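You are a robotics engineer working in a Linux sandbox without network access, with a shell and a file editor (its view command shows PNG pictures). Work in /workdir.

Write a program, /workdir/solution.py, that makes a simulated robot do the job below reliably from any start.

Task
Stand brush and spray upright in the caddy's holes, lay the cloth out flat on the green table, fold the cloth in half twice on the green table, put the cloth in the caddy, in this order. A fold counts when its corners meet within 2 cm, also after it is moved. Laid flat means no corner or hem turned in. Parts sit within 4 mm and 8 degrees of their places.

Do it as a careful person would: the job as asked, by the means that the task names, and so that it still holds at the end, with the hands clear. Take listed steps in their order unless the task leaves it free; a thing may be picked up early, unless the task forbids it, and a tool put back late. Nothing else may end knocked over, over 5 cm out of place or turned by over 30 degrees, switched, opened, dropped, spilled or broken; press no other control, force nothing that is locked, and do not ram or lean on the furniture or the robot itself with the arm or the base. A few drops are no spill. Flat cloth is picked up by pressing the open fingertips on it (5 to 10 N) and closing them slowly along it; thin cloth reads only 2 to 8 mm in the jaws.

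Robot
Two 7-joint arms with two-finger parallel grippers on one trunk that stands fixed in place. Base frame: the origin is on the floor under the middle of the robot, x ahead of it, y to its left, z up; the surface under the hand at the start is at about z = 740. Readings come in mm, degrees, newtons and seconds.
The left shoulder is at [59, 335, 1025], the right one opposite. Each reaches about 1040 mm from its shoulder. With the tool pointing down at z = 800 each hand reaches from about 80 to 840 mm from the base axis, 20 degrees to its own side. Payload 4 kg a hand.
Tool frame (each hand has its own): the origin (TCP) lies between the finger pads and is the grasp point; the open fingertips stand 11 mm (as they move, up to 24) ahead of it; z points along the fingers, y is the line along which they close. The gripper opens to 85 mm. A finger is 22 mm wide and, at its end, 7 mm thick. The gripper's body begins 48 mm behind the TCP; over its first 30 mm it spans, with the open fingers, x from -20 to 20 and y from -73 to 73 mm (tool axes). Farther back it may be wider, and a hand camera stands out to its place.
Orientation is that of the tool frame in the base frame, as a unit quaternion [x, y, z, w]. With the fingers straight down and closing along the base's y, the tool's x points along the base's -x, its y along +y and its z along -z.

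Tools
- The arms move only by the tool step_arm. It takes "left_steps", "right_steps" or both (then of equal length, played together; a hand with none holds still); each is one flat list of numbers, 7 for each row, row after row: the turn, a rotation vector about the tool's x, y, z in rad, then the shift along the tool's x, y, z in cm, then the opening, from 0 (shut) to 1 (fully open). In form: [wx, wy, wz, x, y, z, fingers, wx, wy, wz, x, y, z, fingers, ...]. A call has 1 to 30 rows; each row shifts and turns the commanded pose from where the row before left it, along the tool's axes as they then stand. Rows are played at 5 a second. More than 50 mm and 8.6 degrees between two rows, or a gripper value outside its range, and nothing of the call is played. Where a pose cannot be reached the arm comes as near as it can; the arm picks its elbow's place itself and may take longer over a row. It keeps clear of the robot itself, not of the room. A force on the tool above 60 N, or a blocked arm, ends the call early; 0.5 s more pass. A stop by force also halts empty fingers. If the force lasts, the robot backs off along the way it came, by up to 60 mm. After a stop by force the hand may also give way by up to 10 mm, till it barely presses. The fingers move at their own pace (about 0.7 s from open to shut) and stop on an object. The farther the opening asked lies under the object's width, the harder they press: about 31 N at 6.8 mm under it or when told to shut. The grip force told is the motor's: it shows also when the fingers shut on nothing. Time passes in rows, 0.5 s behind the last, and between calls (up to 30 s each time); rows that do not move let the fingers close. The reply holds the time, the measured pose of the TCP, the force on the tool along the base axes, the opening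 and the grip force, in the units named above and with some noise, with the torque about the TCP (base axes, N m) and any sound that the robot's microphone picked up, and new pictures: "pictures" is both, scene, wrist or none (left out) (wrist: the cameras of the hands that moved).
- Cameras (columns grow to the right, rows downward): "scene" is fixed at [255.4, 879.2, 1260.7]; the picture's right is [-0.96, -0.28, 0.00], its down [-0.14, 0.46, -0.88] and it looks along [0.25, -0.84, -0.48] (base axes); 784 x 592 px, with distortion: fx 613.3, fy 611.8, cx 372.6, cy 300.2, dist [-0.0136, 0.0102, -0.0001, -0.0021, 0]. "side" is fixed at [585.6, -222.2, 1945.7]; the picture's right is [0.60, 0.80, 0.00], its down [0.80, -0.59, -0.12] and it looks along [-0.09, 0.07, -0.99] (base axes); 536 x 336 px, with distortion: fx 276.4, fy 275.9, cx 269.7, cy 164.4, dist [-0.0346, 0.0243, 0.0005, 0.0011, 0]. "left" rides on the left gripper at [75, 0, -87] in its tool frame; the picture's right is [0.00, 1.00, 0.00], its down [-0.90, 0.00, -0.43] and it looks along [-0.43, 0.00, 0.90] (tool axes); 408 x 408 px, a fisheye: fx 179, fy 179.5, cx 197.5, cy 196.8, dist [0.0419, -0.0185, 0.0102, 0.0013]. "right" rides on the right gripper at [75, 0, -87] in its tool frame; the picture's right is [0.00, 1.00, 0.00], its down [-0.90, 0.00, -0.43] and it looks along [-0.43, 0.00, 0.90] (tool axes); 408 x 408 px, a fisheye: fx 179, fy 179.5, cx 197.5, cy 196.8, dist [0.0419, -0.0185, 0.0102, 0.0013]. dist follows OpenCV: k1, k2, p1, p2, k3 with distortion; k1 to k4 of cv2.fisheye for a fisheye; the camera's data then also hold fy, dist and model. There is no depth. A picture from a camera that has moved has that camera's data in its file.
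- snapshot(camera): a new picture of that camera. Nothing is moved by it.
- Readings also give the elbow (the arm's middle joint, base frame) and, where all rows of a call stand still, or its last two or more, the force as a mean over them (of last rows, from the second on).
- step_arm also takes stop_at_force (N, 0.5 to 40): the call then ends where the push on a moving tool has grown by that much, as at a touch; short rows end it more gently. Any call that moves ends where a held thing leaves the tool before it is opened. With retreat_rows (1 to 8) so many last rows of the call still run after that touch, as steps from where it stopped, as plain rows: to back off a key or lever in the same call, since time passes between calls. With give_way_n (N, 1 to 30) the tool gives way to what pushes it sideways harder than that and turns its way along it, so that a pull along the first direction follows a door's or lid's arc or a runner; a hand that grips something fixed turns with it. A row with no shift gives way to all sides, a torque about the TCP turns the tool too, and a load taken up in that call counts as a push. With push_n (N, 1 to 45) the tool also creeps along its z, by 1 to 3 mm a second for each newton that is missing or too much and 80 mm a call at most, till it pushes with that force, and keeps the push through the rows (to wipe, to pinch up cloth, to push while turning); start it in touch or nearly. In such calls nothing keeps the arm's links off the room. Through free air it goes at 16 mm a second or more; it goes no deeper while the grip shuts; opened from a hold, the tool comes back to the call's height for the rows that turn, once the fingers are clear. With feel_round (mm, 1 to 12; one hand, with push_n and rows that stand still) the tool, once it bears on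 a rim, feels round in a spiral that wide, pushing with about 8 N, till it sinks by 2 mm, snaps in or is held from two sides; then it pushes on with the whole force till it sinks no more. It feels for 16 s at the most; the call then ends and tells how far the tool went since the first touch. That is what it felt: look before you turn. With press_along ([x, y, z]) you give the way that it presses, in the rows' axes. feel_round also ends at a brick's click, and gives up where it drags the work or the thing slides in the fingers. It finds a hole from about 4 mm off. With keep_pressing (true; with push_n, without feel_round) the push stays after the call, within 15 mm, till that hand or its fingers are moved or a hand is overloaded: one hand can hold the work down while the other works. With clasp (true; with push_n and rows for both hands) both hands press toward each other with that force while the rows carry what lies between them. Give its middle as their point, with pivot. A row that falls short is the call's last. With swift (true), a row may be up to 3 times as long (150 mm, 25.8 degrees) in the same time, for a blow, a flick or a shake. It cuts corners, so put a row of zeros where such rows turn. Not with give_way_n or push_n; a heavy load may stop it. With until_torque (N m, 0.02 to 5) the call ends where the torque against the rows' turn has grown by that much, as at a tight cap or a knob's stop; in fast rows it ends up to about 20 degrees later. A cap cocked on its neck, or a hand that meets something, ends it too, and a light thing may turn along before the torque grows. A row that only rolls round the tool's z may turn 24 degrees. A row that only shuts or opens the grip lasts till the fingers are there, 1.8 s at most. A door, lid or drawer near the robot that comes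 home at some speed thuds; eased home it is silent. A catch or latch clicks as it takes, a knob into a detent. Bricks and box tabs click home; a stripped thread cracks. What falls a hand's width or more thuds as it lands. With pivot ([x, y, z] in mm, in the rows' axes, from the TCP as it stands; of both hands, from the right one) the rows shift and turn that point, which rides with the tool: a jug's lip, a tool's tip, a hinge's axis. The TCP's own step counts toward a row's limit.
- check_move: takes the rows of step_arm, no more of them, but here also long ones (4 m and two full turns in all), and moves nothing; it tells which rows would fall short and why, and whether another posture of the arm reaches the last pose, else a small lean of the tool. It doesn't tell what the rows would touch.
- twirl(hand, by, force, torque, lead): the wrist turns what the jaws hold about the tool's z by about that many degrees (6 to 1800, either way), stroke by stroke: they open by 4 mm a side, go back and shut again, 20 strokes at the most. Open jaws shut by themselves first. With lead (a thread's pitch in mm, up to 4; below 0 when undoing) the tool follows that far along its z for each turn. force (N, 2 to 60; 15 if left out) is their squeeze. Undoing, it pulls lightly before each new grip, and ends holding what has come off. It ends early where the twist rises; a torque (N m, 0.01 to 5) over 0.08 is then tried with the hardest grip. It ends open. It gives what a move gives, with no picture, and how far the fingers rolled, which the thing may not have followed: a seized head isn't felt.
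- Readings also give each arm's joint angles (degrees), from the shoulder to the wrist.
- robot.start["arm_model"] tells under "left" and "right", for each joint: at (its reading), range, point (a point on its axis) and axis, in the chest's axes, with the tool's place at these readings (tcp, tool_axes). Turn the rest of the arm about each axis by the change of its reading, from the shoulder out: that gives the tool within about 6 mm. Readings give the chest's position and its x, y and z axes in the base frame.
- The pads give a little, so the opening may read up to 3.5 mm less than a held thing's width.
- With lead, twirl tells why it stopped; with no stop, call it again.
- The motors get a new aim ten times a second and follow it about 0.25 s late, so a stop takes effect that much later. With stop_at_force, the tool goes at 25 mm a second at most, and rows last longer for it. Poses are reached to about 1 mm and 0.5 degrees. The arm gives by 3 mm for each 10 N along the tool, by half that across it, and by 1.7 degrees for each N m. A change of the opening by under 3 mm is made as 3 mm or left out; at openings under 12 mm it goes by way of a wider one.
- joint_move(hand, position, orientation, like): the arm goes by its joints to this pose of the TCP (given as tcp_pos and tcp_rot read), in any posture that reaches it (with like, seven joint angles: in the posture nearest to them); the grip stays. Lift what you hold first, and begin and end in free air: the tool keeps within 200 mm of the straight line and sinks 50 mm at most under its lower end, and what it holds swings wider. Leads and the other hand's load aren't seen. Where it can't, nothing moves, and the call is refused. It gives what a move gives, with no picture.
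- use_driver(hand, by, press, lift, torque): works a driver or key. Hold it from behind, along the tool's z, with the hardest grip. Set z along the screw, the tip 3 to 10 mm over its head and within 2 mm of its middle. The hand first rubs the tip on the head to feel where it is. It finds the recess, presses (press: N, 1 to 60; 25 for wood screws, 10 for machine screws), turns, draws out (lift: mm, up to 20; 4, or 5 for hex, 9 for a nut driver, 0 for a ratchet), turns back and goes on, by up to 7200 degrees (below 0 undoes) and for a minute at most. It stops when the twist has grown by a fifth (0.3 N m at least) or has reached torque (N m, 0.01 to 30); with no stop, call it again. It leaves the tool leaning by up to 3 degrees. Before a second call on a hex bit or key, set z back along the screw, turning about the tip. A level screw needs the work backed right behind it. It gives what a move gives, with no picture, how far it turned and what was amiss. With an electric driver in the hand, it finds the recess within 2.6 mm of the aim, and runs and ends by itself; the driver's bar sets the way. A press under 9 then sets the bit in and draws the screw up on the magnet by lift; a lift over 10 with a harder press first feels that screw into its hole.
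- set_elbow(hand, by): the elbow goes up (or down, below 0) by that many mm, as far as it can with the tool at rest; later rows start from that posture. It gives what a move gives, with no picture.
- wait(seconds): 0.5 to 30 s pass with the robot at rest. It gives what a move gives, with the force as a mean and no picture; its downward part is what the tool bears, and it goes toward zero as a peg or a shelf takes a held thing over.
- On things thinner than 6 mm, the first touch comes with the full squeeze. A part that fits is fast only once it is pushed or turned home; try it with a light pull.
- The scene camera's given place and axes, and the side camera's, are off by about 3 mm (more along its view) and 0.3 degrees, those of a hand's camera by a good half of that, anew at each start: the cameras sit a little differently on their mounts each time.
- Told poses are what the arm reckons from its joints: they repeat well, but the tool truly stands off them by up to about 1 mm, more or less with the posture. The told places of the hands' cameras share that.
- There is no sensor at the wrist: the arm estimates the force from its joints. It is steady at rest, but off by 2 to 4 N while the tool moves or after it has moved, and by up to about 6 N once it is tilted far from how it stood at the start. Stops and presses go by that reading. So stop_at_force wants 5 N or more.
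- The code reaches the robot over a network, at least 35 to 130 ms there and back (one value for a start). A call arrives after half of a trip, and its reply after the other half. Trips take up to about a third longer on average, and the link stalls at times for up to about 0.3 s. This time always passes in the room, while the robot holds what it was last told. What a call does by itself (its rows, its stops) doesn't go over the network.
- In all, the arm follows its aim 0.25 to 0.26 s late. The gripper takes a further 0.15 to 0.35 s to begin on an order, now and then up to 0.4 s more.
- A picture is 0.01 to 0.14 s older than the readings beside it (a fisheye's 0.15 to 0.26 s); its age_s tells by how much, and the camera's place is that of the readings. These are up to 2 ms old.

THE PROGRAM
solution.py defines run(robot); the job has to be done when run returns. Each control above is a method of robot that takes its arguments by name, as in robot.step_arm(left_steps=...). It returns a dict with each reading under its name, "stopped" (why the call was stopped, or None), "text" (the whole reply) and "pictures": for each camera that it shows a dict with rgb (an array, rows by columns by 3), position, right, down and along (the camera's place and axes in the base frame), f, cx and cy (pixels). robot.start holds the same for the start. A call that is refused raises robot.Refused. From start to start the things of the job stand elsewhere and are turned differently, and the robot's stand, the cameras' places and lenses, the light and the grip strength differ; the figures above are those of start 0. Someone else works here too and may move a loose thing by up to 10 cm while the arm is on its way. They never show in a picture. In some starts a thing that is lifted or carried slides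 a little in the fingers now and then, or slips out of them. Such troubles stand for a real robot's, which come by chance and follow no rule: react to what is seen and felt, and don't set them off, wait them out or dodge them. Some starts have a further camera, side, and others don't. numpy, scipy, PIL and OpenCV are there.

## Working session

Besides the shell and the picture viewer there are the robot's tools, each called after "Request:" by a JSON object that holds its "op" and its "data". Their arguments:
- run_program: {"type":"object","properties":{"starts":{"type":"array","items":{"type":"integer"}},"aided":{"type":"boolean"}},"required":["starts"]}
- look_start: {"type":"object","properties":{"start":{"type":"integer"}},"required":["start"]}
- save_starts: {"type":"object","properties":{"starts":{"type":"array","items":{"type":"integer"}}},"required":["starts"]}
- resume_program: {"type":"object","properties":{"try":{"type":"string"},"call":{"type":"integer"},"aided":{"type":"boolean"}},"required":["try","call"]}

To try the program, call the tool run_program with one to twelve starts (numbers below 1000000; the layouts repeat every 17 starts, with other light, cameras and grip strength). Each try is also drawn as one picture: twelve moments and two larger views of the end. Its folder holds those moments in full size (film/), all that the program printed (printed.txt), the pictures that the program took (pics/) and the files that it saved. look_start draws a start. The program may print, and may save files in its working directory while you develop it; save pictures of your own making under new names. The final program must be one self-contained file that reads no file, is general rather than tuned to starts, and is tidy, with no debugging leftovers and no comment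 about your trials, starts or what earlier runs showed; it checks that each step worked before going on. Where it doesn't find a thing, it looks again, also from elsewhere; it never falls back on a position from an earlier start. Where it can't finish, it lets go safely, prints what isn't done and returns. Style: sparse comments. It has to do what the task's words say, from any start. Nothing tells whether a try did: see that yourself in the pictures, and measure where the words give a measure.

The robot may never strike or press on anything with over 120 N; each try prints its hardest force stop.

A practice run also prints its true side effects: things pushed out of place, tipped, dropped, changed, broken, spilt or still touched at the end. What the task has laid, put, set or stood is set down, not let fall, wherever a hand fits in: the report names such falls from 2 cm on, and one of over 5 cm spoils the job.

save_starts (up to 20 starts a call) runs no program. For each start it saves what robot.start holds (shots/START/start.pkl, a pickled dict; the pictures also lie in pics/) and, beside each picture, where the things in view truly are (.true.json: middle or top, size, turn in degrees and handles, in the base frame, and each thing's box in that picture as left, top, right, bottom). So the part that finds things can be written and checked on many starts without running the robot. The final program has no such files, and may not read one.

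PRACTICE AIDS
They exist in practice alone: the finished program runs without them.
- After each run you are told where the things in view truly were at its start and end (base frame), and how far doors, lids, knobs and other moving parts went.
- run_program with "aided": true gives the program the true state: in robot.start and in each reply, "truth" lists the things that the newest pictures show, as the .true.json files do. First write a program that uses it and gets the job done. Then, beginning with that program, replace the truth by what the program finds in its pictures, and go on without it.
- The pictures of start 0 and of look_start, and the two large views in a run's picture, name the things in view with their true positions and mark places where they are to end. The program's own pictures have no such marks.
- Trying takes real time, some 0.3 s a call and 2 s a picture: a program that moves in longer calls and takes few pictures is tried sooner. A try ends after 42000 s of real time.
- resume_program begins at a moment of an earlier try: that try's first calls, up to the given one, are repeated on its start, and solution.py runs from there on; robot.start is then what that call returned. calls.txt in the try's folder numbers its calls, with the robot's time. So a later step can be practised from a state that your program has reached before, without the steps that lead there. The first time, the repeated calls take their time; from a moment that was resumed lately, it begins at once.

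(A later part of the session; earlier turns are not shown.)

```bash
cd /workdir; ls runs | awk -F_ '{print $1}' | uniq -c | tr '\n' ' '; echo; ls runs | head -30; cat dev/old/cloth_016.py | sed -n 1,400p | grep -n "def " ; cat b3.py
```

```text
      1 002       4 003      12 004      12 005       1 006      12 007       1 008       1 009       1 010       1 011       1 012      12 013      12 014       1 015      12 016       1 017       1 018       1 019       1 020       1 021       1 022       1 023       1 024       1 025       1 026       1 027      12 028       1 029      12 030      12 031       1 032       1 033       1 034       1 035       1 036      12 037 
002_start0
003_start0
003_start1
003_start2
003_start6
004_start10
004_start13
004_start14
004_start16
004_start19
004_start2
004_start21
004_start4
004_start5
004_start6
004_start7
004_start8
005_start10
005_start13
005_start14
005_start16
005_start19
005_start2
005_start21
005_start4
005_start5
005_start6
005_start7
005_start8
006_start21
6:    def shape(self, h, z=1.5):
9:    def view(self, h, xy, height=420, yaw=180, z=1.5):
15:    def survey(self, at, z):
29:    def grip_at(self, h, xy, yaw, pitch=0, then=None):
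38:    def pinch(self, grips, width, pile=0, seen=None):
40:        def at(height, w=None):
56:    def let_go(self, hands, width=30):
59:    def put_down(self):
68:    def abreast(self, centre, line, span, height, yaws, lean=0):
73:    def draw_down(self, start, end, hang, pose, speed):
82:    def reach_in(self, h, point, aim, back, w=None):
88:    def sight_tip(self, h, top, height):
102:    def catch_corner(self, h):
126:    def stretch(self, centre, most, height, yaws):
130:    def lay_doubled(self, h):
146:    def lay_flat(self, way, span=None):
162:    def corner_grip(self, s, h, tip, inward, then=None):
166:    def side_corner(self, s, h):
177:    def unfold(self, h):
197:    def hem_grips(self, s):
213:    def any_grip(self, s):
227:    def open_out(self, s):
243:    def ridge_fold(self, s, ends, width, lean, end, pile, bias):
264:    def halve(self, s):
268:    def quarter(self, s):
272:    def stow(self, s, h="right"):
284:        def at(ahead, height):
import sys,re,glob
for f in sorted(glob.glob(f'/workdir/runs/{sys.argv[1]}_start*/log.txt'),key=lambda f:int(f.split('start')[1].split('/')[0])):
    k=f.split('start')[1].split('/')[0]
    if len(sys.argv)>2 and k not in sys.argv[2:]: continue
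    out=[]; on=False
    for l in open(f):
        l=l.strip()
        if l.startswith('stage?'):
            on=True
            m=re.match(r'stage\? area (\S+) stray (\S+) skew (\S+) whole (\S+) \[(.*)\] gaps \[(.*)\] open (\S+)',l)
            a=float(m.group(1)); g=[round(float(x)) for x in m.group(6).split()]
            out.append('\n A%.2f'%a+('' if a<0.2 else ' st%.0f'%float(m.group(2)))+(' sk%.0f'%float(m.group(3)) if float(m.group(3))>18 and a>0.9 else '')+(' %s'%[round(float(x)) for x in m.group(5).split()] if 0.23<a<0.6 else '')+(' gaps%s'%(g if g[-1]<90 else g[:2]) if g[1]<45 and a>0.2 else '')+('' if m.group(4)=='True' else ' NOTWHOLE'))
        elif not on: continue
        elif l.startswith('slack'):
            a,b=re.findall(r'\[(.*?)\]',l); a=a.replace(',','').split(); b=[int(x) for x in b.split(',')]
            out.append(','.join(a[:3])+'|'+','.join(a[3:])+(' B%d'%max(b) if max(b)>5 else ''))
        elif l.startswith('=='):
            p=l.split(); out.append(f"{p[1]}{p[2]}" + (f"#{p[3][5:]}" if p[2] not in('hang','hung','wipe') else ''))
        elif l.startswith('#'):
            m=re.search(r'j\[[^\]]*\] ([a-zA-Z].*)$',l)
            if "'like'" in l: out.append('JM')
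            if m:
                t=m.group(1)
                if 'goes on pressing' in t or 'keeps pressing' in t: continue
                out.append('' if 'changed by as much' in t else '!'+l.split()[0]+('LOST' if 'left the tool' in t else ' '+re.sub(r'approached as far as the arm can|hand out of reach|\(1 is at[^)]*\)','',t)[:80]))
        elif l.startswith('area'): pass
        elif l.startswith('tip'): out.append('' if '[' in l else 'NOTIP')
        elif l.startswith('pinched'): out.append('w'+'/'.join(l.split()[1:]))
        elif l.startswith('peek'):
            import numpy as np, json
            c=np.array(json.loads(re.search(r'\[\[.*\]\]',l).group(0))); g=sorted(round(float(np.linalg.norm(c[i]-c[j]))) for i in range(4) for j in range(i))
            out.append('<%s %d>'%(''.join(re.match(r'peek (\D+)',l).group(1).split())[:5],g[-1]))
        elif l.startswith('taut'): out.append('t%.0f'%float(l.split()[1]))
        else: out.append(l.replace('stroke ','')[:90])
    print('##',k,' '.join(x for x in out if x).replace(' \n','\n'))
```

```bash
cd /workdir; cat dev/xb.py dev/xc.py; d=$(ls -d runs/037_start80*); ls $d | head -50; cat $d/printed.txt | head -30
```

```text
class X(Job):
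    def setup(self, tb):
        self.near, self.far, self.right, self.left = tb[0] - 345, tb[0] + 345, tb[1] - 440, tb[1] + 440
        self.caddy = Caddy(tb[0] - 190, tb[1] - 290, 0)
        self.mid = max(0, self.caddy.centre[1] + 107.5 + 215)
        self.tiles = []

    def tc(self):
        return np.array(self.robot.cloth["own_corners"], float)

    def by_place(self):
        """near-right, far-right, far-left, near-left"""
        c = self.tc()
        m = c.mean(0)
        return c[np.argsort([heading(p - m) for p in c])]

    def close_up(self, tag, hands=HANDS, scene=None):
        for h in hands:
            cam = self.look(h)
            u, v = cam.project(self.tip(h)).astype(int)
            im = cv2.resize(cv2.getRectSubPix(cam.rgb, (150, 120), (float(u), float(v - 15))), None, fx=1.6, fy=1.6, interpolation=cv2.INTER_CUBIC)
            cv2.putText(im, tag + " " + h[0], (2, 12), 0, 0.45, (255, 255, 0), 1)
            self.tiles.append(im)
        if scene is not None:
            cam = self.look("scene")
            u, v = cam.project(scene)
            im = cv2.resize(cv2.getRectSubPix(cam.rgb, (300, 240), (float(u), float(v))), (240, 192), interpolation=cv2.INTER_AREA)
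            cv2.putText(im, tag, (2, 12), 0, 0.45, (255, 255, 0), 1)
            self.tiles.append(im)
        c = self.tc()
        log("--", tag, "t", self.robot.t, "open", self.robot.cloth["lies_open"], "top", self.robot.cloth["top_z"], c.astype(int).tolist(),
            *[f"{h[0]}: w{self.width(h)} rel{min((p - self.tip(h) for p in c), key=norm)}" for h in hands])
        self.save()

    def plan(self, tag, xy, z=1.5, h="left"):
        s = self.view(h, vec(*xy), z=z)
        c = self.tc()
        im = s.image.astype(np.uint8).copy()
        for p in c:
            cv2.drawMarker(im, tuple(int(x) for x in (p[:2] - s.origin)[::-1]), (255, 0, 0), cv2.MARKER_CROSS, 5)
        im = cv2.getRectSubPix(im, (480, 384), tuple(float(x) for x in (s.centre - s.origin)[::-1]))[::-1, ::-1].copy()
        cv2.putText(im, tag, (2, 12), 0, 0.45, (255, 255, 0), 1)
        self.plans = getattr(self, "plans", []) + [im]
        log("-- PLAN", tag, "t", self.robot.t, "open", self.robot.cloth["lies_open"], "top", self.robot.cloth["top_z"], c.astype(int).tolist())
        self.stage(s)
        self.save()
        return s

    def save(self):
        for name, tiles, n in (("close", self.tiles, 6), ("plans", getattr(self, "plans", []), 3)):
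            if tiles:
                t = tiles + [np.zeros_like(tiles[0])] * (-len(tiles) % min(n, len(tiles)))
                cv2.imwrite(name + ".png", np.vstack([np.hstack(t[k:k + n]) for k in range(0, len(t), n)])[..., ::-1])

    def pinch2(self, grips, push=7, last=8, lift=3.5, approach=70, pile=0):
        """grips: hand -> (xy, angles, width)"""
        def at(height):
            return {h: to(P(xy, TOP + height) - (TIP - 13 * (w / 85) ** 2.6) * pose_rot(a)[:, 2], a, w) for h, (xy, a, w) in grips.items()}
        idle = [h for h in HANDS if not self.holds(h)]
        self.move(*self.rise(idle, approach - 10), {**{h: self.park(h) for h in idle}, **at(approach)}, at(20 + pile), {**at(4 + pile), "speed": 100})
        n = round(max(g[2] for g in grips.values()) / 8) + 1
        self.move(*[{h: to(w=g[2] + (last - g[2]) * t) for h, g in grips.items()} for t in (0, 0, *np.linspace(0, 1, n))], push_n=push)

    def shut(self, hands, lift=3.5):
        self.move({h: to(self.p[h] + UP * lift) for h in hands}, {h: to(w=0) for h in hands})

    def hem(self, ends, inward, depth, width, inset=14, yaws=None, pitch=None):
        d = unit(ends["left"] - ends["right"])
        yaws = yaws or {h: INWARD[h] + heading(d) - 90 for h in HANDS}
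        return {h: (ends[h] - OUT[h] * d * inset + inward * depth, vec(yaws[h], (pitch or {}).get(h, 0), 0), width) for h in HANDS}

    def pair(self, pts, height, yaws, lean=0):
        d = unit(pts["left"] - pts["right"])
        return {h: tip_to(h, P(pts[h], TOP + height), yaws[h], lean=-OUT[h] * d * lean) for h in HANDS}

    def release(self, w=34):
        self.move({h: to(w=w) for h in HANDS}, {"rows": 2}, {h: to(self.p[h] + UP * 30) for h in HANDS}, REST, speed=100)

    def fold_over(self, grips, goals, path, lean=0, speed=130):
        yaws = {h: grips[h][1][0] for h in HANDS}
        self.move(*[self.pair({h: grips[h][0] + (goals[h] - grips[h][0]) * t for h in HANDS}, z, yaws, lean) for t, z in path], speed=speed)

    def abreast2(self, x, span, height, yaws, apart=0, roll=0, y=None, line=90):
        d = toward(line)
        c = vec(x, self.mid if y is None else y)
        return {h: tip_to(h, P(c + OUT[h] * d * span / 2, TOP + height), yaws[h], lean=-OUT[h] * d * apart + perp(d) * roll) for h in HANDS}

    def withdraw(self, hands, w=26):
        self.move({h: to(w=w) for h in hands}, {"rows": 2}, {h: to(self.p[h] - self.R[h][:, 2] * 50) for h in hands}, REST, speed=100)

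    def quad4(self, s):
        q = s.quad()[0]
        return q[np.argsort([heading(p - s.centre) for p in q])]


class Y(X):
    names = None

    def rel(self, tag):
        self.robot.snapshot(camera="scene")
        c = self.tc()
        g = max(norm(a - b) for a in c for b in c)
        log("--", tag, "t", self.robot.t, "gap %.0f" % g, "top", self.robot.cloth["top_z"], [(round((p[:2] - self.C) @ self.u), round((p[:2] - self.C) @ self.v), round(p[2] - TOP)) for p in c])

    def frame(self, s, facing=0):
        q = s.quad()[0]
        k = np.argmax(q @ toward(facing + 225))
        self.C, self.u, self.v = q[k], unit(q[k] - q[k - 3]), unit(q[k] - q[k - 1])
        if self.u @ toward(facing) > -0.5:
            self.u, self.v = self.v, self.u
        log("-- frame", self.C, self.u * 100, self.v * 100)

    def uv(self, a, b):
        return self.C + self.u * a + self.v * b

    def nudge(self, h, start, end, push=5):
        yaw = pick_yaw(h, start, heading(end - start) + 90, now=self.a[h][0])
        at = lambda xy, z: {h: tip_to(h, P(xy, TOP + z), yaw, 0)}
        self.move(*self.rise([h], 45), at(start, 30), {**at(start, 4), "speed": 100})
        self.move({h: to(), "rows": 3}, at(end, 4), {"rows": 1}, push_n=push, speed=30)
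        log("--   ended", (self.tip(h)[:2] - self.C) @ self.u, (self.tip(h)[:2] - self.C) @ self.v, self.tip(h)[2] - TOP)
        self.rel("pushed")
        self.move({h: to(self.p[h] + UP * 30 + P(unit(start - end) * 4, 0))}, speed=100)

    def zoom(self, tag, h, yaw, pitch=0, back=40):
        a = vec(yaw, pitch, 0)
        R = pose_rot(a)
        self.move({h: to(P(self.uv(-10, -10), TOP) - R @ vec(25, 0, 24 + back), a, 85)}, REST)
        cam = self.look(h)
        u, v = cam.project(P(self.uv(-15, -15), TOP + 3))
        im = cv2.resize(cv2.getRectSubPix(cam.rgb, (120, 96), (float(u), float(v))), None, fx=4, fy=4, interpolation=cv2.INTER_CUBIC)
        for p in self.tc():
            x = (cam.project(p) - (u, v)) * 4 + (240, 192)
            cv2.circle(im, (int(x[0]), int(x[1])), 2, (255, 0, 0), -1)
        cv2.putText(im, tag, (2, 12), 0, 0.45, (255, 255, 0), 1)
        self.plans = getattr(self, "plans", []) + [np.clip(im, 0, 255).astype(np.uint8)]
        self.save()

    def side(self, tag, h, point, yaw, lean=70, back=45, zoom=3):
        a = leaned(yaw, toward(yaw) * lean) if lean > 0 else vec(yaw, lean, 0)
        R = pose_rot(a)
        self.move({h: to(point - R @ vec(25, 0, 24 + back), a, 85)}, REST)
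        cam = self.look(h)
        u, v = cam.project(point)
        im = cv2.resize(cv2.getRectSubPix(cam.rgb, (480 // zoom, 384 // zoom), (float(u), float(v))), None, fx=zoom, fy=zoom, interpolation=cv2.INTER_CUBIC)
        cv2.putText(im, tag, (2, 12), 0, 0.45, (255, 255, 0), 1)
        self.plans = getattr(self, "plans", []) + [np.clip(im, 0, 255).astype(np.uint8)]
        self.save()

    def peep(self, tag, h, point, zoom=3):
        cam = self.look(h)
        u, v = cam.project(point)
        im = cv2.resize(cv2.getRectSubPix(cam.rgb, (480 // zoom, 384 // zoom), (float(u), float(v))), None, fx=zoom, fy=zoom, interpolation=cv2.INTER_CUBIC)
        cv2.putText(im, tag, (2, 12), 0, 0.45, (255, 255, 0), 1)
        self.plans = getattr(self, "plans", []) + [np.clip(im, 0, 255).astype(np.uint8)]
        self.save()

    def gather(self, h, anchor, out, widths, step=3.5, push=7, yaw=None, lift=30):
        yaw = pick_yaw(h, anchor, heading(out) + 90, now=self.a[h][0]) if yaw is None else yaw
        steps = np.broadcast_to(step, len(widths))
        spots = [anchored(anchor, out, vec(yaw, 0, 0), w, st) for w, st in zip(widths, steps)]
        at = lambda z: {h: jaws(spots[0][0], z, spots[0][1], widths[0])}
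        self.move(*self.rise([h], 45), at(45), at(24), {**at(8), "speed": 100})
        self.move({h: to(), "rows": 5}, push_n=push)
        poses = [jaws(xy, 0, a, w) for (xy, a), w in zip(spots, widths)]
        off = self.p[h] - poses[0]["p"]
        log("-- off", off, "F", self.force(h))
        self.move(*[{h: to(t["p"] + off, t["a"], w)} for t, w in zip(poses, [*widths[1:], widths[-1]])], push_n=push)

    def shp(self, tag, facing=None):
        """corner offsets in the packet's own frame; u toward facing+180"""
        self.robot.snapshot(camera="scene")
        c = self.tc()
        m = c.mean(0)
        u = self.u if facing is None else toward(facing + 180)
        v = perp(u)
        log("--", tag, "t", self.robot.t, "gap %.0f" % max(norm(a - b) for a in c for b in c), "top", self.robot.cloth["top_z"], "at", m,
            [(round((p - m)[:2] @ u), round((p - m)[:2] @ v), round(p[2] - TOP)) for p in c])

    def film(self, tag, point, zoom=2):
        self.peep(tag, "scene", point, zoom)
03_first.png
04_hang.png
05_hang.png
06_tent.png
07_relay-1.png
08_wipe.png
09_halve.png
10_quarter.png
11_packet.png
12_first.png
13_hang.png
14_hang.png
15_hang.png
16_hang.png
17_first.png
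18_hang.png
19_tent.png
20_wipe.png
21_wipe.png
22_wipe.png
23_first.png
24_hang.png
25_tent.png
26_wipe.png
27_wipe.png
28_halve.png
29_quarter.png
30_packet.png
31_stow.png
32_end0.png
calls.txt
film
film.png
log.txt
pics
printed.txt
solution.py
Stopped, as cap. Not done: lay the cloth out flat; fold the cloth in half; fold the cloth a second time; put the cloth in the caddy.
```

```bash
cd /workdir; for f in e1 e2 e3 e4 x1 x2 x3 x4 x5; do echo "#### $f"; cat dev/$f.py; done | cut -c1-220
```

```text
#### e1


def run(robot):
    robot = Spy(robot)
    job = Job(robot, (585, -90))
    self = job
    s = Shape(Cam(robot.start["pictures"]["left"]), job.box, 741.5)
    note(job, "start", s)
    job.reset("right")
    pts, _ = s.quad()
    by = sorted(pts, key=lambda p: -p[1])
    M = {"left": (by[0] + by[1]) / 2, "right": (by[2] + by[3]) / 2}
    line = heading(M["left"] - M["right"])
    v = toward(line)
    span = norm(M["left"] - M["right"]) - 2 * 15
    c = (M["left"] + M["right"]) / 2
    yaws = {h: INWARD[h] + line - 90 for h in HANDS}
    job.pinch({h: (c + OUT[h] * v * span / 2, yaws[h]) for h in HANDS})
    span = norm(self.tip("left") - self.tip("right"))
    self.move(self.both(c, line, span, self.z + 175, yaws), speed=120)
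    self.move({"rows": 3, "left": to()})
    job.look("left"); job.look("right")
    job.true("hang")
    u = perp(v)
    a = c + u * 30
    self.move(*[self.both(a - u * d, line, span, self.z + z, yaws) for d, z in ((0, 155), (30, 130), (100, 75), (160, 25), (190, 6))], speed=120)
    job.look("left")
    job.true("laid")
    job.let_go(HANDS, 25)
    s = job.survey(a - u * 115)
    note(job, "folded1", s)
    job.view("left", a - u * 40 + v * 100, 170)
    job.view("left", a - u * 40 - v * 100, 170)
    job.true("end")
#### e2


def run(robot):
    robot = Spy(robot)
    self = job = Job(robot, (585, -90))
    s = Shape(Cam(robot.start["pictures"]["left"]), job.box, 741.5)
    job.fold_x = 620
    s = job.fold1(s)
    pts, _ = s.quad()
    near = sorted(sorted(pts, key=lambda p: p[0])[:2], key=lambda p: -p[1])
    v = unit(near[1] - near[0]); u = perp(v)
    h = "left"
    yaw = heading(u) % 360
    yaw = pick_yaw(h, near[0], yaw, now=180)
    log("yaw", yaw, u, v)
    for name, d, inside, lean, W, push in (("p20", 45, 15, 0, 40, 20), ("lean12", 115, 13, 12, 40, 7), ("w70", 185, 5, 0, 70, 10), ("p40", 260, 15, 0, 40, 40), ("spine", 150, 138, 0, 40, 7)):
        g = near[0] + v * d + u * inside
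        job.press_pinch({h: (g, yaw, u * lean)}, W, push)
        p = self.p[h].copy()
        self.move({h: to(p + UP * 25)})
        job.look(h)
        note(job, name)
        self.move({h: to(p + UP * 2)}, {h: to(w=W)}, {"rows": 1}, {h: to(p + UP * 45)})
    s = job.survey(sum(pts) / 4)
    note(job, "end", s)
#### e3


def run(robot):
    robot = Spy(robot)
    self = job = Job(robot, (585, -90))
    s = Shape(Cam(robot.start["pictures"]["left"]), job.box, 741.5)
    job.reset("right")
    pts, _ = s.quad()
    by = sorted(pts, key=lambda p: p[0])
    near, far = (by[0] + by[1]) / 2, (by[2] + by[3]) / 2
    # left hand takes the far hem: line heading about 0
    s = job.ridge_fold("fold1", far, near, vec(520, 90), 1, 0, 155)
    pts, _ = s.quad()
    by = sorted(pts, key=lambda p: -p[1])
    s = job.ridge_fold("fold2", (by[0] + by[1]) / 2, (by[2] + by[3]) / 2, vec(400, 0), 1, 10, 155, inside=14)
    job.true("end")
#### e4


def run(robot):
    robot = Spy(robot)
    self = job = Job(robot, (585, -90))
    N = int(_os.getcwd().split("/")[-1][:3])
    s = Shape(Cam(robot.start["pictures"]["left"]), job.box, 741.5)
    job.reset("right")
    pts, _ = s.quad()
    by = sorted(pts, key=lambda p: p[0])
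    near, far = (by[0] + by[1]) / 2, (by[2] + by[3]) / 2
    s = job.ridge_fold("fold1", far, near, vec(520, 90), 1, 0, 155)
    h = "right"
    tests = [[(0.22, 70, 7, 10, 15), (0.8, 40, 20, 10, 15), (0.5, 85, 15, 0, 20)], [(0.22, 40, 7, 32, 12), (0.8, 60, 30, 0, 15), (0.5, 60, 3, 0, 15)]][N % 2]
    self.move({"left": self.park("left")})
    for t, W, push, lean, inside in tests:
        pts, _ = s.quad()
        a, b = sorted(sorted(pts, key=lambda p: p[1])[:2], key=lambda p: p[0])
        v = unit(b - a); u = perp(v)
        g = a + (b - a) * t
        while not s.covers(g)[0]: g = g + u
        while s.covers(g)[0]: g = g - u
        g = g + u * inside
        yaw = heading(u)
        ang = leaned(yaw, u * lean)
        at = lambda z, w=None: to(P(g, self.z + z + 11 * math.sin(math.radians(lean))) - TIP * pose_rot(ang)[:, 2], ang, w)
        self.move({h: at(50, W)}, {h: at(4 - 12 * (W / 85) ** 3), "speed": 150})
        job.look(h); note(job, "before")
        job.close_in([h], W, push, 12)
        job.look(h); note(job, f"W{W}p{push}l{lean}")
        p = self.p[h].copy()
        self.move({h: to(p + UP * 45)})
        job.look(h); note(job, "lifted")
        self.move({h: to(p + UP * 2)}, {h: to(w=W)}, {"rows": 1}, {h: to(p + UP * 45)})
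        s = job.view(h, vec(520, 10), 330, 135)
#### x1


def run(robot):
    robot = Spy(robot)
    j = X(robot)
    j.setup((585, -40))
    j.look("left")
    rounds = [("near", {"left": (15, 36), "right": (12, 46)}), ("far", {"left": (20, 32), "right": (8, 30)}),
              ("near", {"left": (16, 28), "right": (18, 50)}), ("far", {"left": (10, 38), "right": (4, 30)})]
    for k, (hem, opts) in enumerate(rounds):
        nr, fr, fl, nl = j.by_place()[:, :2]
        ends = {"left": nl, "right": nr} if hem == "near" else {"left": fl, "right": fr}
        d = unit(ends["left"] - ends["right"])
        inward = -perp(d) if hem == "near" else perp(d)
        grips = {h: (ends[h] - OUT[h] * d * 14 + inward * opts[h][0], vec(INWARD[h] + heading(d) - 90, 0, 0), opts[h][1]) for h in HANDS}
        log("ROUND", hem, opts)
        j.pinch2(grips, last=10)
        j.close_up(f"{k} closed")
        j.shut(HANDS)
        j.move({h: to(j.p[h] + UP * 25 + P(inward, 0) * 8) for h in HANDS}, REST, speed=100)
        j.close_up(f"{k} up")
        j.move({h: to(j.p[h] - UP * 23 - P(inward, 0) * 10) for h in HANDS}, speed=100)
        j.move({h: to(w=40) for h in HANDS}, {"rows": 2}, {h: to(j.p[h] + UP * 25) for h in HANDS}, REST, speed=100)
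        j.close_up(f"{k} free")
    j.plan("end", (570, 0))
#### x2


def run(robot):
    robot = Spy(robot)
    j = X(robot)
    j.setup((585, -40))
    j.look("left")
    nr, fr, fl, nl = j.by_place()[:, :2]
    g = j.hem({"left": fl, "right": fr}, vec(-1, 0), 11, 40)
    j.pinch2(g, last=10)
    j.shut(HANDS)
    span = norm(g["left"][0] - g["right"][0]) - 2
    pose = lambda xy, z: j.abreast(xy, 90, span, z, INWARD)
    j.move(pose(vec(715, 0), 80), pose(vec(735, 0), 325), {"rows": 3})
    j.close_up("hung", scene=vec(735, 0, 900))
    j.draw_down(vec(735, 0), vec(335, 0), 300, pose, 200)
    j.close_up("laid", scene=vec(480, 0, 750))
    j.release()
    j.close_up("free", scene=vec(480, 0, 750))
    j.plan("flip", (490, 0))

    nr, fr, fl, nl = j.by_place()[:, :2]
    d = unit(fr - nr)
    yaws = {"left": 180 + heading(d), "right": 360 + heading(d)}
    g = j.hem({"left": fr, "right": nr}, perp(d), 11, 40, yaws=yaws, pitch={"left": 10})
    j.pinch2(g, last=10)
    j.shut(HANDS)
    goals = {"left": fl - d * 14 - perp(d) * 26, "right": nl + d * 14 - perp(d) * 26}
    j.fold_over(g, goals, ((0.05, 25), (0.5, 135), (0.95, 28)))
    j.close_up("over", scene=vec(480, 80, 750))
    j.fold_over(g, goals, ((1, 8),))
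    j.release()
    j.close_up("free", scene=vec(480, 80, 750))
    s = j.plan("fold1", (490, 70), 3)

    q = s.quad()[0]
    q = q[np.argsort([heading(p - s.centre) for p in q])]
    nr, fr, fl, nl = q
    d = unit(fl - fr)
    g = j.hem({"left": fl, "right": fr}, perp(d), 18, 56, pitch={"left": -8, "right": -8})
    j.pinch2(g, last=12, pile=3)
    j.shut(HANDS)
    goals = {"left": nl - d * 14 + perp(d) * -35, "right": nr + d * 14 + perp(d) * -35}
    j.fold_over(g, goals, ((0.05, 25),), 8)
    j.close_up("up2", scene=vec(480, 80, 750))
    j.fold_over(g, goals, ((0.5, 130), (0.95, 32)), 8)
    j.close_up("over2", scene=vec(480, 80, 750))
    j.fold_over(g, goals, ((1, 12),), 8)
    j.release()
    j.close_up("free2", scene=vec(480, 80, 750))
    s = j.plan("fold2", (420, 70), 6)
#### x3


def lay(j, g, way, yaws, low):
    span = norm(j.tip("left") - j.tip("right"))
    pose = lambda xy, z: j.abreast(xy, 90, span, z, yaws)
    start, end = (vec(x, 0) for x in ((290, 690) if way > 0 else (735, 345)))
    c = (j.tip("left") + j.tip("right"))[:2] / 2
    j.move(pose(c + (start - c) * 0.05, 80), pose(c + (start - c) * 0.4, 230), pose(start, 310), {"rows": 2})
    hang = 285
    j.move(*[pose(start + (end - start) * t, z) for t, z in ((0.2, hang - 14), (0.53, 0.56 * hang), (0.86, 0.13 * hang + low), (1, low))], speed=200)
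    return pose, end


def run(robot):
    robot = Spy(robot)
    j = X(robot)
    j.setup((585, -40))
    j.look("left")
    nr, fr, fl, nl = j.by_place()[:, :2]
    g = j.hem({"left": nl, "right": nr}, vec(1, 0), 29, 40)
    j.pinch2(g, last=10)
    j.shut(HANDS)
    pose, end = lay(j, g, -1, INWARD, 26)
    j.close_up("A high", scene=vec(380, 0, 750))
    j.move(pose(end + (28, 0), 4), REST, speed=80)
    j.close_up("A low", scene=vec(380, 0, 750))
    j.move(*[{h: to(j.p[h] + vec(-dx, 0, 0), w=w) for h in HANDS} for dx, w in ((0, 0), (0, 0), (0, 0), (6, 14), (12, 24), (18, 34), (24, 44), (32, 44), (40, 44), (48, 44))], push_n=5)
    j.move({h: to(j.p[h] + UP * 35) for h in HANDS}, REST)
    j.close_up("A free", scene=vec(380, 0, 750))
    j.plan("A", (490, 0))

    nr, fr, fl, nl = j.by_place()[:, :2]
    g = j.hem({"left": fl, "right": fr}, vec(-1, 0), 11, 40)
    j.pinch2(g, last=10)
    j.shut(HANDS)
    pose, end = lay(j, g, 1, INWARD, 16)
    j.move(pose(end - (14, 0), 3), REST, speed=80)
    j.close_up("B low", scene=vec(650, 0, 750))
    j.release()
    j.close_up("B free", scene=vec(650, 0, 750))
    j.plan("B", (560, 0))

    nr, fr, fl, nl = j.by_place()[:, :2]
    d = unit(nl - nr)
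    yaws = {h: 90 + heading(d) for h in HANDS}
    g = j.hem({"left": nl, "right": nr}, vec(1, 0), 13, 40, inset=11, yaws=yaws)
    j.pinch2(g, last=10)
    j.shut(HANDS)
    pose, end = lay(j, g, -1, {h: 180 for h in HANDS}, 5)
    j.close_up("C low", scene=vec(380, 0, 750))
    j.release()
    j.close_up("C free", scene=vec(380, 0, 750))
    j.plan("C", (490, 0))
#### x4


def run(robot):
    robot = Spy(robot)
    j = X(robot)
    j.setup((585, -40))
    j.look("left")
    nr, fr, fl, nl = j.by_place()[:, :2]
    g = j.hem({"left": (nl + fl) / 2, "right": (nr + fr) / 2}, vec(1, 0), 0, 40, inset=12)
    j.pinch2(g, last=10)
    j.shut(HANDS)
    span = norm(j.tip("left") - j.tip("right"))
    pose = lambda x, z: j.abreast(vec(x, 0), 90, span, z, INWARD)
    j.move(pose(560, 170), pose(j.near - 30, 170), pose(j.near - 30, 100), REST)
    j.close_up("comb", scene=vec(260, 0, 780))
    j.move(pose(j.near + 50, 95), speed=130)
    j.close_up("on", scene=vec(280, 0, 780))
    j.move(pose(j.near + 220, 25), pose(j.near + 270, 6), speed=130)
    j.release()
    j.close_up("free", scene=vec(450, 0, 750))
    s = j.plan("fold1", (440, 0), 3)

    q = s.quad()[0]
    nr, fr, fl, nl = q[np.argsort([heading(p - s.centre) for p in q])]
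    ends = {"left": (fl + fr) / 2, "right": (nl + nr) / 2}
    d = unit(ends["left"] - ends["right"])
    yaws = {"left": 180 + heading(d), "right": 360 + heading(d)}
    g = j.hem(ends, perp(d), 0, 64, inset=14, yaws=yaws, pitch={"left": -8, "right": -8})
    log("grips", g)
    j.pinch2(g, last=12, pile=3)
    j.close_up("closed", scene=vec(450, 0, 780))
    j.shut(HANDS)
    span, c = norm(j.tip("left") - j.tip("right")), (j.tip("left") + j.tip("right"))[:2] / 2
    pose = lambda y, z: j.abreast(vec(c[0], y), heading(d), span, z, yaws, 8)
    j.move(pose(0, 160), pose(140, 150), REST, speed=130)
    j.close_up("hung", scene=vec(450, 140, 820))
    j.move(pose(80, 118), pose(-60, 30), pose(-110, 9), speed=130)
    j.release()
    j.close_up("free2", scene=vec(450, -50, 750))
    s = j.plan("fold2", (440, -40), 6)
#### x5


def run(robot):
    robot = Spy(robot)
    j = X(robot)
    j.setup((585, -40))
    j.look("left")
    nr, fr, fl, nl = j.by_place()[:, :2]
    g = j.hem({"left": (nl + fl) / 2, "right": (nr + fr) / 2}, vec(1, 0), 2, 40, inset=12)
    j.pinch2(g, last=10)
    j.shut(HANDS)
    span = norm(j.tip("left") - j.tip("right"))
    pose = lambda x, z, roll=0: j.abreast2(x, span, z, INWARD, 0, roll)
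    n = j.near
    j.move(pose(560, 170), pose(n - 30, 170), pose(n - 30, 100), {"rows": 1}, {**pose(n + 60, 85, 10), "speed": 130}, {**pose(n + 150, 45, 25), "speed": 130}, {**pose(n + 240, 12, 30), "speed": 130})
    j.withdraw(HANDS)
    s = j.plan("fold1", (420, 0), 3)

    nr, fr, fl, nl = j.quad4(s)
    ends = {"left": (fl + fr) / 2, "right": (nl + nr) / 2}
    d = unit(ends["left"] - ends["right"])
    yaws = {h: 180 + heading(d) for h in HANDS}
    g = j.hem(ends, perp(d), 0, 64, inset=16, yaws=yaws, pitch={"left": -12, "right": 12})
    j.pinch2(g, last=12, pile=3)
    j.shut(HANDS)
    span, c = norm(j.tip("left") - j.tip("right")), (j.tip("left") + j.tip("right"))[:2] / 2
    pose = lambda x, z, roll=0, line=90: j.abreast2(x, span, z, {h: 180 + line for h in HANDS}, 12, roll, line=line)
    j.move(pose(c[0], 160, 0, heading(d)), pose(c[0] - 40, 160, 0, 30), pose(c[0] - 80, 160, 0, 60), pose(n - 30, 160), pose(n - 30, 88), REST, speed=180)
    j.close_up("comb2", scene=vec(260, 0, 780))
    j.move(pose(n + 55, 75, 15), pose(n + 120, 42, 38), pose(n + 175, 18, 45), REST, speed=120)
    j.close_up("low2", scene=vec(400, 0, 780))
    j.withdraw(HANDS)
    j.close_up("free2", scene=vec(400, 0, 780))
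    s = j.plan("fold2", (400, 0), 6)

    nr, fr, fl, nl = j.quad4(s)
    d = unit(fl - fr)
    h = "right"
    j.pinch2({h: ((fl + fr) / 2 + perp(d) * 22, vec(heading(d), 0, 0), 64)}, last=16, pile=8)
    j.close_up("closed", [h])
    j.shut([h])
    cd = j.caddy
    at = lambda ahead, z: {h: tip_to(h, P(cd.at(ahead, 0), TOP + z), 90)}
    j.move({h: to(j.p[h] + vec(-20, 0, 150))}, at(-140, 150), REST, speed=150)
    j.close_up("hung", [h], scene=P(cd.centre, 800))
    j.move(at(-135, 108), at(-70, 90), at(10, 35), at(42, 16), REST, speed=110)
    j.close_up("in", [h], scene=P(cd.centre, 780))
    j.withdraw([h], 36)
    j.close_up("out", [h])
    j.plan("stowed", cd.centre, 10, "right")
```

```bash
cd /workdir; for r in 017 018 019 020 021 022 023 024 025 026 027; do d=$(ls -d runs/${r}_*); echo "## $d $(ls $d | tr '\n' ' ')"; grep -a "^--" $d/log.txt | cut -c1-200 | head -14; done
```

```text
## runs/017_start24 calls.txt close.png film film.png log.txt pics plans.png printed.txt solution.py 
-- 0 closed t 208.00 open 0.93 top 753.00 [[711, 155, 742], [707, -161, 741], [427, -154, 742], [427, 152, 752]] l: w8.1 rel[-3.7 12.7 10.4] r: w9.9 rel[-3.8 -8.7  0.2]
-- 0 up t 215.20 open 0.87 top 779.00 [[699, 161, 741], [702, -154, 741], [436, -154, 770], [438, 152, 779]] l: w2.5 rel[ 0.2 12.2 12.2] r: w2.8 rel[-1.  -8.5  3.5]
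-- 0 free t 219.00 open 0.96 top 754.00 [[700, 162, 741], [701, -155, 741], [400, -150, 741], [407, 155, 754]] l: w40.3 rel[-20.5  14.8 -14.9] r: w40.0 rel[-27.5  -3.8 -27.6]
-- 1 closed t 225.60 open 0.95 top 754.00 [[691, 161, 740], [697, -152, 741], [403, -148, 741], [414, 158, 754]] l: w9.3 rel[ 9.8 13.2 -1.7] r: w9.6 rel[  3.6 -12.1  -0.9]
-- 1 up t 232.80 open 0.87 top 776.00 [[675, 161, 751], [690, -147, 756], [410, -151, 741], [418, 153, 754]] l: w2.5 rel[  3.3  12.4 -13.4] r: w2.5 rel[ 5.7 -6.9 -8. ]
-- 1 free t 236.50 open 0.95 top 754.00 [[711, 161, 741], [711, -151, 741], [409, -152, 741], [418, 153, 754]] l: w40.3 rel[ 28.9  12.4 -25.2] r: w40.3 rel[ 16.2 -10.6 -25.5]
-- 2 closed t 247.90 open 0.91 top 754.00 [[711, 148, 741], [693, -164, 741], [432, -148, 751], [426, 154, 741]] l: w8.1 rel[-7.5 15.6 -0.8] r: w8.7 rel[  2.7 -10.4   9.3]
-- 2 up t 255.20 open 0.87 top 779.00 [[709, 150, 741], [693, -163, 741], [434, -150, 778], [428, 154, 763]] l: w2.5 rel[-12.8  15.6  -4.2] r: w2.8 rel[ -0.7 -11.3  12. ]
-- 2 free t 258.80 open 0.96 top 752.00 [[707, 153, 741], [693, -160, 741], [399, -153, 741], [405, 157, 746]] l: w40.3 rel[-25.8  17.8 -22.8] r: w40.0 rel[-26.  -15.1 -26.9]
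-- 3 closed t 265.20 open 0.95 top 752.00 [[701, 148, 741], [687, -156, 743], [401, -151, 741], [415, 158, 747]] l: w6.8 rel[ 2.7 10.2 -0.6] r: w8.4 rel[ -3.9 -11.3   1.1]
-- 3 up t 272.50 open 0.91 top 774.00 [[689, 149, 763], [696, -150, 757], [404, -153, 741], [417, 157, 747]] l: w2.5 rel[ 0.7 10.  -0.5] r: w1.6 rel[14.6 -5.3 -7.5]
-- 3 free t 276.30 open 0.96 top 751.00 [[714, 147, 743], [708, -158, 747], [405, -153, 741], [417, 157, 747]] l: w40.3 rel[ 15.7   8.3 -22.7] r: w39.7 rel[ 16.  -13.1 -20.1]
-- PLAN end t 280.20 open 0.96 top 751.00 [[714, 147, 743], [708, -158, 747], [405, -153, 741], [417, 157, 747]]
## runs/018_start24 calls.txt close.png film film.png log.txt pics plans.png printed.txt solution.py 
-- hung t 212.30 open 0.08 top 1076.00 [[748, 156, 1056], [736, -158, 1063], [741, -150, 779], [749, 163, 789]] l: w2.5 rel[11.9 12.3 -8.1] r: w2.5 rel[ -0.5 -13.6  -0.8]
-- laid t 216.10 open 0.91 top 760.00 [[350, 155, 742], [335, -157, 748], [614, -160, 743], [613, 155, 741]] l: w2.5 rel[14.  12.2 -2.7] r: w2.5 rel[  0.8 -13.7   1.9]
-- free t 218.80 open 0.92 top 759.00 [[352, 156, 749], [338, -159, 756], [614, -160, 743], [613, 155, 741]] l: w34.4 rel[ 15.7  14.  -24.8] r: w34.4 rel[  3.3 -16.2 -19.6]
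-- PLAN flip t 222.70 open 0.92 top 759.00 [[352, 156, 749], [338, -159, 756], [614, -160, 743], [613, 155, 741]]
-- over t 239.40 open 0.44 top 790.00 [[348, 137, 750], [357, 116, 790], [612, 116, 762], [609, 140, 741]] l: w2.5 rel[13.3 -0.9 -2.3] r: w2.8 rel[-7.3  0.  23.7]
-- free t 242.90 open 0.46 top 758.00 [[345, 140, 744], [356, 162, 743], [613, 133, 755], [609, 146, 741]] l: w34.4 rel[ 14.1   4.7 -22.4] r: w33.5 rel[-20.5   9.8 -34.4]
-- PLAN fold1 t 246.70 open 0.46 top 758.00 [[345, 140, 744], [356, 162, 743], [613, 133, 755], [609, 146, 741]]
-- up2 t 270.00 open 0.39 top 784.00 [[365, 141, 744], [377, 163, 744], [588, 129, 771], [588, 147, 759]] l: w4.0 rel[ 2.1 -0.6  9.6] r: w4.0 rel[  0.3 118.3   8.3]
-- over2 t 273.20 open 0.22 top 795.00 [[365, 141, 743], [376, 163, 741], [392, 142, 782], [391, 160, 770]] l: w4.0 rel[ 1.8 -0.6  9. ] r: w3.7 rel[ 17.  121.5   7.6]
-- free2 t 278.30 open 0.24 top 771.00 [[362, 141, 743], [372, 164, 741], [335, 152, 752], [368, 161, 771]] l: w34.1 rel[-15.8   8.2  -9.5] r: w34.1 rel[  1.6 133.  -37.2]
-- PLAN fold2 t 282.10 open 0.24 top 771.00 [[362, 141, 743], [372, 164, 741], [335, 152, 752], [368, 161, 771]]
## runs/019_start24 calls.txt close.png film film.png log.txt pics plans.png printed.txt solution.py 
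-- A high t 222.20 open 0.87 top 778.00 [[614, 149, 741], [602, -167, 741], [338, -159, 758], [341, 156, 753]] l: w2.5 rel[ -5.3  13.1 -13. ] r: w3.7 rel[ -8.5 -17.   -8.3]
-- A low t 223.90 open 0.79 top 760.00 [[613, 148, 741], [604, -167, 741], [363, -160, 741], [359, 155, 742]] l: w2.8 rel[-14.3  13.4  -1.7] r: w3.7 rel[ -9.3 -17.4  -2.7]
-- A free t 227.80 open 0.97 top 755.00 [[590, 168, 741], [606, -149, 741], [300, -164, 746], [292, 152, 742]] l: w44.0 rel[-32.6  10.6 -33.2] r: w44.3 rel[-24.4 -22.  -28.3]
-- PLAN A t 231.80 open 0.97 top 755.00 [[590, 168, 741], [606, -149, 741], [300, -164, 746], [292, 152, 742]]
-- B low t 248.40 open 0.88 top 756.00 [[677, 153, 746], [687, -145, 741], [418, -160, 747], [417, 158, 742]] l: w2.5 rel[0.6 8.8 2.8] r: w2.5 rel[10.4 -0.5 -3.1]
-- B free t 251.20 open 0.95 top 756.00 [[690, 161, 744], [724, -148, 741], [428, -177, 748], [410, 140, 742]] l: w34.4 rel[ 14.   16.9 -28.2] r: w34.4 rel[ 47.1  -3.5 -32.6]
-- PLAN B t 255.10 open 0.95 top 756.00 [[690, 161, 744], [724, -148, 741], [428, -177, 748], [410, 140, 742]]
-- C low t 269.80 open 0.96 top 759.00 [[636, 162, 741], [604, -146, 741], [329, -145, 756], [335, 142, 743]] l: w2.5 rel[-13.5  -0.1  -1. ] r: w1.9 rel[-17.7  -0.7   8.9]
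-- C free t 273.40 open 0.97 top 757.00 [[636, 162, 741], [604, -146, 741], [327, -149, 749], [335, 154, 741]] l: w34.4 rel[-12.7   8.9 -32. ] r: w34.1 rel[-19.4  -1.5 -27.2]
-- PLAN C t 276.60 open 0.97 top 757.00 [[636, 162, 741], [604, -146, 741], [327, -149, 749], [335, 154, 741]]
## runs/020_start24 calls.txt close.png film film.png log.txt pics plans.png printed.txt solution.py 
-- comb t 216.80 open 0.09 top 851.00 [[222, 161, 697], [226, -156, 693], [220, -158, 698], [217, 157, 696]] l: w2.5 rel[  12.9   15.2 -142.5] r: w2.5 rel[  10.6  -13.8 -139.7]
-- on t 218.30 open 0.25 top 847.00 [[227, 159, 706], [229, -159, 706], [221, -160, 713], [221, 155, 709]] l: w2.5 rel[ -68.8    9.3 -125.1] r: w2.5 rel[ -70.   -15.1 -122.1]
-- free t 223.90 open 0.50 top 751.00 [[370, 160, 741], [366, -158, 741], [370, -159, 746], [369, 156, 743]] l: w34.4 rel[-141.    15.8  -36.6] r: w34.4 rel[-139.4  -14.1  -30.1]
-- PLAN fold1 t 227.90 open 0.50 top 751.00 [[370, 160, 741], [366, -158, 741], [370, -159, 746], [369, 156, 743]]
-- closed t 241.00 open 0.43 top 769.00 [[369, 134, 741], [364, -130, 741], [368, -130, 747], [369, 129, 744]] l: w10.5 rel[-143.4  129.8    1.2] r: w10.8 rel[-16.1 124.8   0.1]
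-- hung t 246.50 open 0.06 top 914.00 [[367, 154, 754], [369, 140, 753], [370, 134, 759], [361, 158, 770]] l: w3.7 rel[-140.    -5.6 -129.3] r: w4.7 rel[ -23.6   17.2 -118.4]
-- free2 t 252.20 open 0.26 top 765.00 [[365, 23, 741], [375, 20, 741], [366, -3, 742], [365, 14, 745]] l: w34.4 rel[-144.9  108.3  -37.5] r: w33.5 rel[-19.5 106.8 -37.7]
-- PLAN fold2 t 255.40 open 0.26 top 765.00 [[365, 23, 741], [375, 20, 741], [366, -3, 742], [365, 14, 745]]
## runs/021_start24 calls.txt close.png film film.png log.txt pics plans.png printed.txt solution.py 
-- PLAN fold1 t 225.20 open 0.51 top 751.00 [[335, 158, 741], [335, -160, 741], [340, -160, 747], [337, 155, 744]]
-- comb2 t 241.90 open 0.07 top 852.00 [[199, -79, 692], [213, -79, 691], [224, -75, 698], [196, -77, 706]] l: w3.7 rel[ -14.  -136.3 -121.2] r: w4.7 rel[ -14.7  -17.3 -121.3]
-- low2 t 245.30 open 0.24 top 778.00 [[286, -84, 745], [286, -81, 743], [294, -82, 742], [299, -84, 747]] l: w3.7 rel[-116.  -144.8  -11. ] r: w4.3 rel[-116.7  -25.2  -12.1]
-- free2 t 248.00 open 0.26 top 761.00 [[285, -84, 745], [286, -81, 743], [294, -82, 742], [298, -84, 747]] l: w26.4 rel[-152.2 -153.7  -45.4] r: w26.4 rel[-151.8  -16.   -46.7]
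-- PLAN fold2 t 252.20 open 0.26 top 761.00 [[285, -84, 745], [286, -81, 743], [294, -82, 742], [298, -84, 747]]
-- closed t 262.10 open 0.23 top 768.00 [[310, -81, 745], [310, -78, 743], [319, -79, 742], [322, -82, 747]] r: w13.9 rel[-102.7  -83.1    3.9]
-- hung t 272.70 open 0.10 top 915.00 [[251, -395, 761], [268, -398, 762], [310, -351, 745], [242, -396, 777]] r: w4.7 rel[ -12.   -65.6 -111.2]
-- in t 276.40 open 0.22 top 783.00 [[313, -395, 746], [313, -394, 745], [359, -288, 745], [328, -399, 748]] r: w4.7 rel[-78.3  42.  -10.9]
-- out t 279.30 open 0.23 top 780.00 [[311, -395, 747], [312, -394, 745], [359, -288, 745], [324, -401, 748]] r: w35.6 rel[-77.8  42.1 -61.2]
-- PLAN stowed t 282.90 open 0.23 top 780.00 [[311, -395, 747], [312, -394, 745], [359, -288, 745], [324, -401, 748]]
## runs/022_start24 01_halve.png 02_quarter.png 03_stow.png 05_end4.png calls.txt film film.png log.txt pics printed.txt solution.py 
## runs/023_start24 calls.txt close.png film film.png log.txt pics plans.png printed.txt solution.py 
-- pinched t 271.80 open 0.23 top 772.00 [[312, -64, 746], [313, -62, 744], [321, -62, 742], [328, -67, 747]] r: w4.0 rel[-98.8 -86.5   3. ]
-- wall t 276.60 open 0.18 top 838.00 [[362, -78, 746], [364, -79, 744], [361, -84, 742], [352, -90, 746]] r: w3.7 rel[-41.1  98.2 -62.3]
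-- in4 t 278.20 open 0.19 top 838.00 [[341, -154, 745], [343, -154, 743], [347, -148, 743], [333, -169, 745]] r: w3.7 rel[-62.8  92.9 -65.3]
-- in5 t 279.60 open 0.20 top 818.00 [[330, -211, 777], [333, -207, 773], [336, -195, 769], [324, -226, 770]] r: w3.7 rel[-70.6  84.4 -21.1]
-- in6 t 280.90 open 0.23 top 803.00 [[330, -232, 756], [333, -231, 755], [337, -226, 763], [324, -248, 753]] r: w3.7 rel[-71.2 101.6 -23.4]
-- in7 t 282.20 open 0.24 top 788.00 [[329, -259, 749], [332, -258, 747], [335, -247, 747], [322, -276, 751]] r: w3.7 rel[-72.3 109.3 -10.6]
-- opened t 283.90 open 0.25 top 781.00 [[329, -259, 749], [332, -257, 747], [336, -246, 747], [322, -276, 751]] r: w25.7 rel[-72.3 109.1 -10.7]
-- drawn t 285.90 open 0.26 top 777.00 [[329, -258, 749], [332, -257, 747], [336, -246, 747], [322, -276, 751]] r: w25.7 rel[-71.7 136.9 -57.7]
-- PLAN end t 288.40 open 0.26 top 777.00 [[329, -258, 749], [332, -257, 747], [336, -246, 747], [322, -276, 751]]
## runs/024_start24 calls.txt close.png film film.png log.txt pics plans.png printed.txt solution.py 
-- pinched t 271.60 open 0.22 top 773.00 [[311, -63, 746], [312, -60, 744], [320, -60, 742], [327, -65, 747]] r: w4.0 rel[-99.1 -84.1   3.3]
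-- hung t 276.40 open 0.08 top 935.00 [[344, -205, 778], [351, -218, 776], [359, -219, 751], [333, -199, 797]] r: w4.0 rel[ -62.4   -3.9 -112.1]
-- in0 t 277.30 open 0.08 top 917.00 [[341, -205, 760], [343, -212, 759], [356, -221, 741], [331, -198, 779]] r: w4.0 rel[ -64.     1.8 -111.9]
-- in1 t 278.40 open 0.10 top 907.00 [[338, -212, 756], [337, -215, 757], [346, -222, 741], [328, -224, 771]] r: w4.0 rel[ -66.6   14.2 -110.4]
-- in2 t 279.70 open 0.14 top 890.00 [[330, -210, 762], [330, -214, 761], [335, -199, 741], [324, -228, 768]] r: w4.0 rel[-71.3  49.9 -95.6]
-- in3 t 281.00 open 0.17 top 853.00 [[323, -251, 749], [325, -253, 747], [328, -228, 745], [320, -268, 749]] r: w3.7 rel[-74.9  54.2 -78.6]
-- in4 t 282.30 open 0.22 top 810.00 [[326, -249, 749], [326, -252, 747], [332, -228, 745], [320, -266, 752]] r: w3.7 rel[-74.9  96.7 -33.7]
-- in5 t 283.40 open 0.24 top 783.00 [[329, -257, 749], [328, -259, 747], [336, -235, 745], [323, -275, 752]] r: w3.7 rel[-72.8 108.   -8.7]
-- drawn t 285.70 open 0.25 top 784.00 [[329, -257, 749], [328, -259, 747], [336, -235, 745], [323, -274, 752]] r: w25.7 rel[-72.8 140.6 -53.9]
-- PLAN end t 289.00 open 0.25 top 784.00 [[329, -257, 749], [328, -259, 747], [336, -235, 745], [323, -274, 752]]
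## runs/025_start24 calls.txt close.png film film.png log.txt pics plans.png printed.txt solution.py 
-- set t 265.30 open 0.26 top 761.00 [[288, -62, 746], [290, -60, 744], [298, -59, 742], [303, -67, 747]] r: w48.4 rel[-137.4  -85.8    3.4]
-- closed t 267.80 open 0.24 top 761.00 [[293, -67, 745], [294, -65, 743], [302, -64, 741], [307, -71, 747]] r: w13.6 rel[-123.1  -83.5   -2.1]
-- pinched t 269.60 open 0.24 top 782.00 [[278, -49, 745], [279, -47, 744], [287, -47, 741], [292, -55, 747]] r: w3.1 rel[-127.   -73.9    1.8]
-- hung t 274.40 open 0.09 top 934.00 [[370, -173, 751], [386, -178, 751], [371, -220, 757], [351, -181, 770]] r: w2.8 rel[ -43.8   13.8 -143.2]
-- in t 277.60 open 0.26 top 778.00 [[344, -226, 754], [355, -229, 749], [343, -241, 746], [328, -249, 745]] r: w2.8 rel[-65.9 132.7 -13.7]
-- PLAN end t 282.40 open 0.28 top 767.00 [[344, -226, 754], [356, -228, 749], [343, -240, 745], [328, -247, 745]]
## runs/026_start24 calls.txt close.png film film.png log.txt pics plans.png printed.txt solution.py 
-- set t 265.10 open 0.26 top 761.00 [[288, -62, 746], [290, -60, 744], [298, -59, 742], [303, -67, 747]] r: w63.9 rel[-135.3  -78.3    1.8]
-- closed t 268.40 open 0.23 top 770.00 [[291, -59, 746], [292, -57, 744], [300, -57, 742], [305, -64, 747]] r: w12.7 rel[-109.3  -77.5   -1.1]
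-- pinched t 270.10 open 0.23 top 772.00 [[284, -59, 746], [285, -57, 744], [293, -57, 742], [301, -60, 747]] r: w5.9 rel[-102.7  -79.7    2.6]
-- hung t 274.90 open 0.08 top 941.00 [[335, -178, 784], [352, -194, 778], [347, -211, 777], [341, -170, 796]] r: w5.3 rel[ -54.9   25.2 -118.1]
-- in t 278.20 open 0.23 top 783.00 [[324, -257, 748], [337, -252, 748], [332, -255, 747], [329, -266, 751]] r: w5.3 rel[-65.7 116.   -7.7]
-- PLAN end t 282.80 open 0.25 top 773.00 [[324, -257, 748], [336, -252, 748], [332, -255, 747], [329, -265, 751]]
## runs/027_start24 calls.txt close.png film film.png log.txt pics plans.png printed.txt solution.py 
-- set t 266.10 open 0.26 top 761.00 [[288, -62, 745], [290, -60, 744], [298, -59, 741], [303, -67, 747]] r: w41.2 rel[-140.7  -86.2    2.1]
-- closed t 269.00 open 0.25 top 773.00 [[289, -62, 745], [290, -60, 744], [298, -60, 742], [303, -67, 747]] r: w14.3 rel[-128.5  -86.5    4.5]
-- pinched t 270.50 open 0.24 top 780.00 [[285, -61, 746], [286, -59, 744], [294, -59, 742], [300, -65, 747]] r: w2.5 rel[-126.2  -84.1    3.5]
-- hung t 275.30 open 0.08 top 929.00 [[355, -181, 753], [363, -194, 750], [357, -221, 761], [350, -183, 771]] r: w2.5 rel[ -44.6   11.4 -143.3]
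-- in t 278.80 open 0.25 top 779.00 [[342, -226, 749], [351, -226, 750], [337, -240, 746], [326, -247, 749]] r: w2.5 rel[-68.8 135.7 -11.1]
-- PLAN end t 283.60 open 0.27 top 766.00 [[342, -226, 749], [351, -226, 750], [337, -239, 745], [326, -246, 748]]
```

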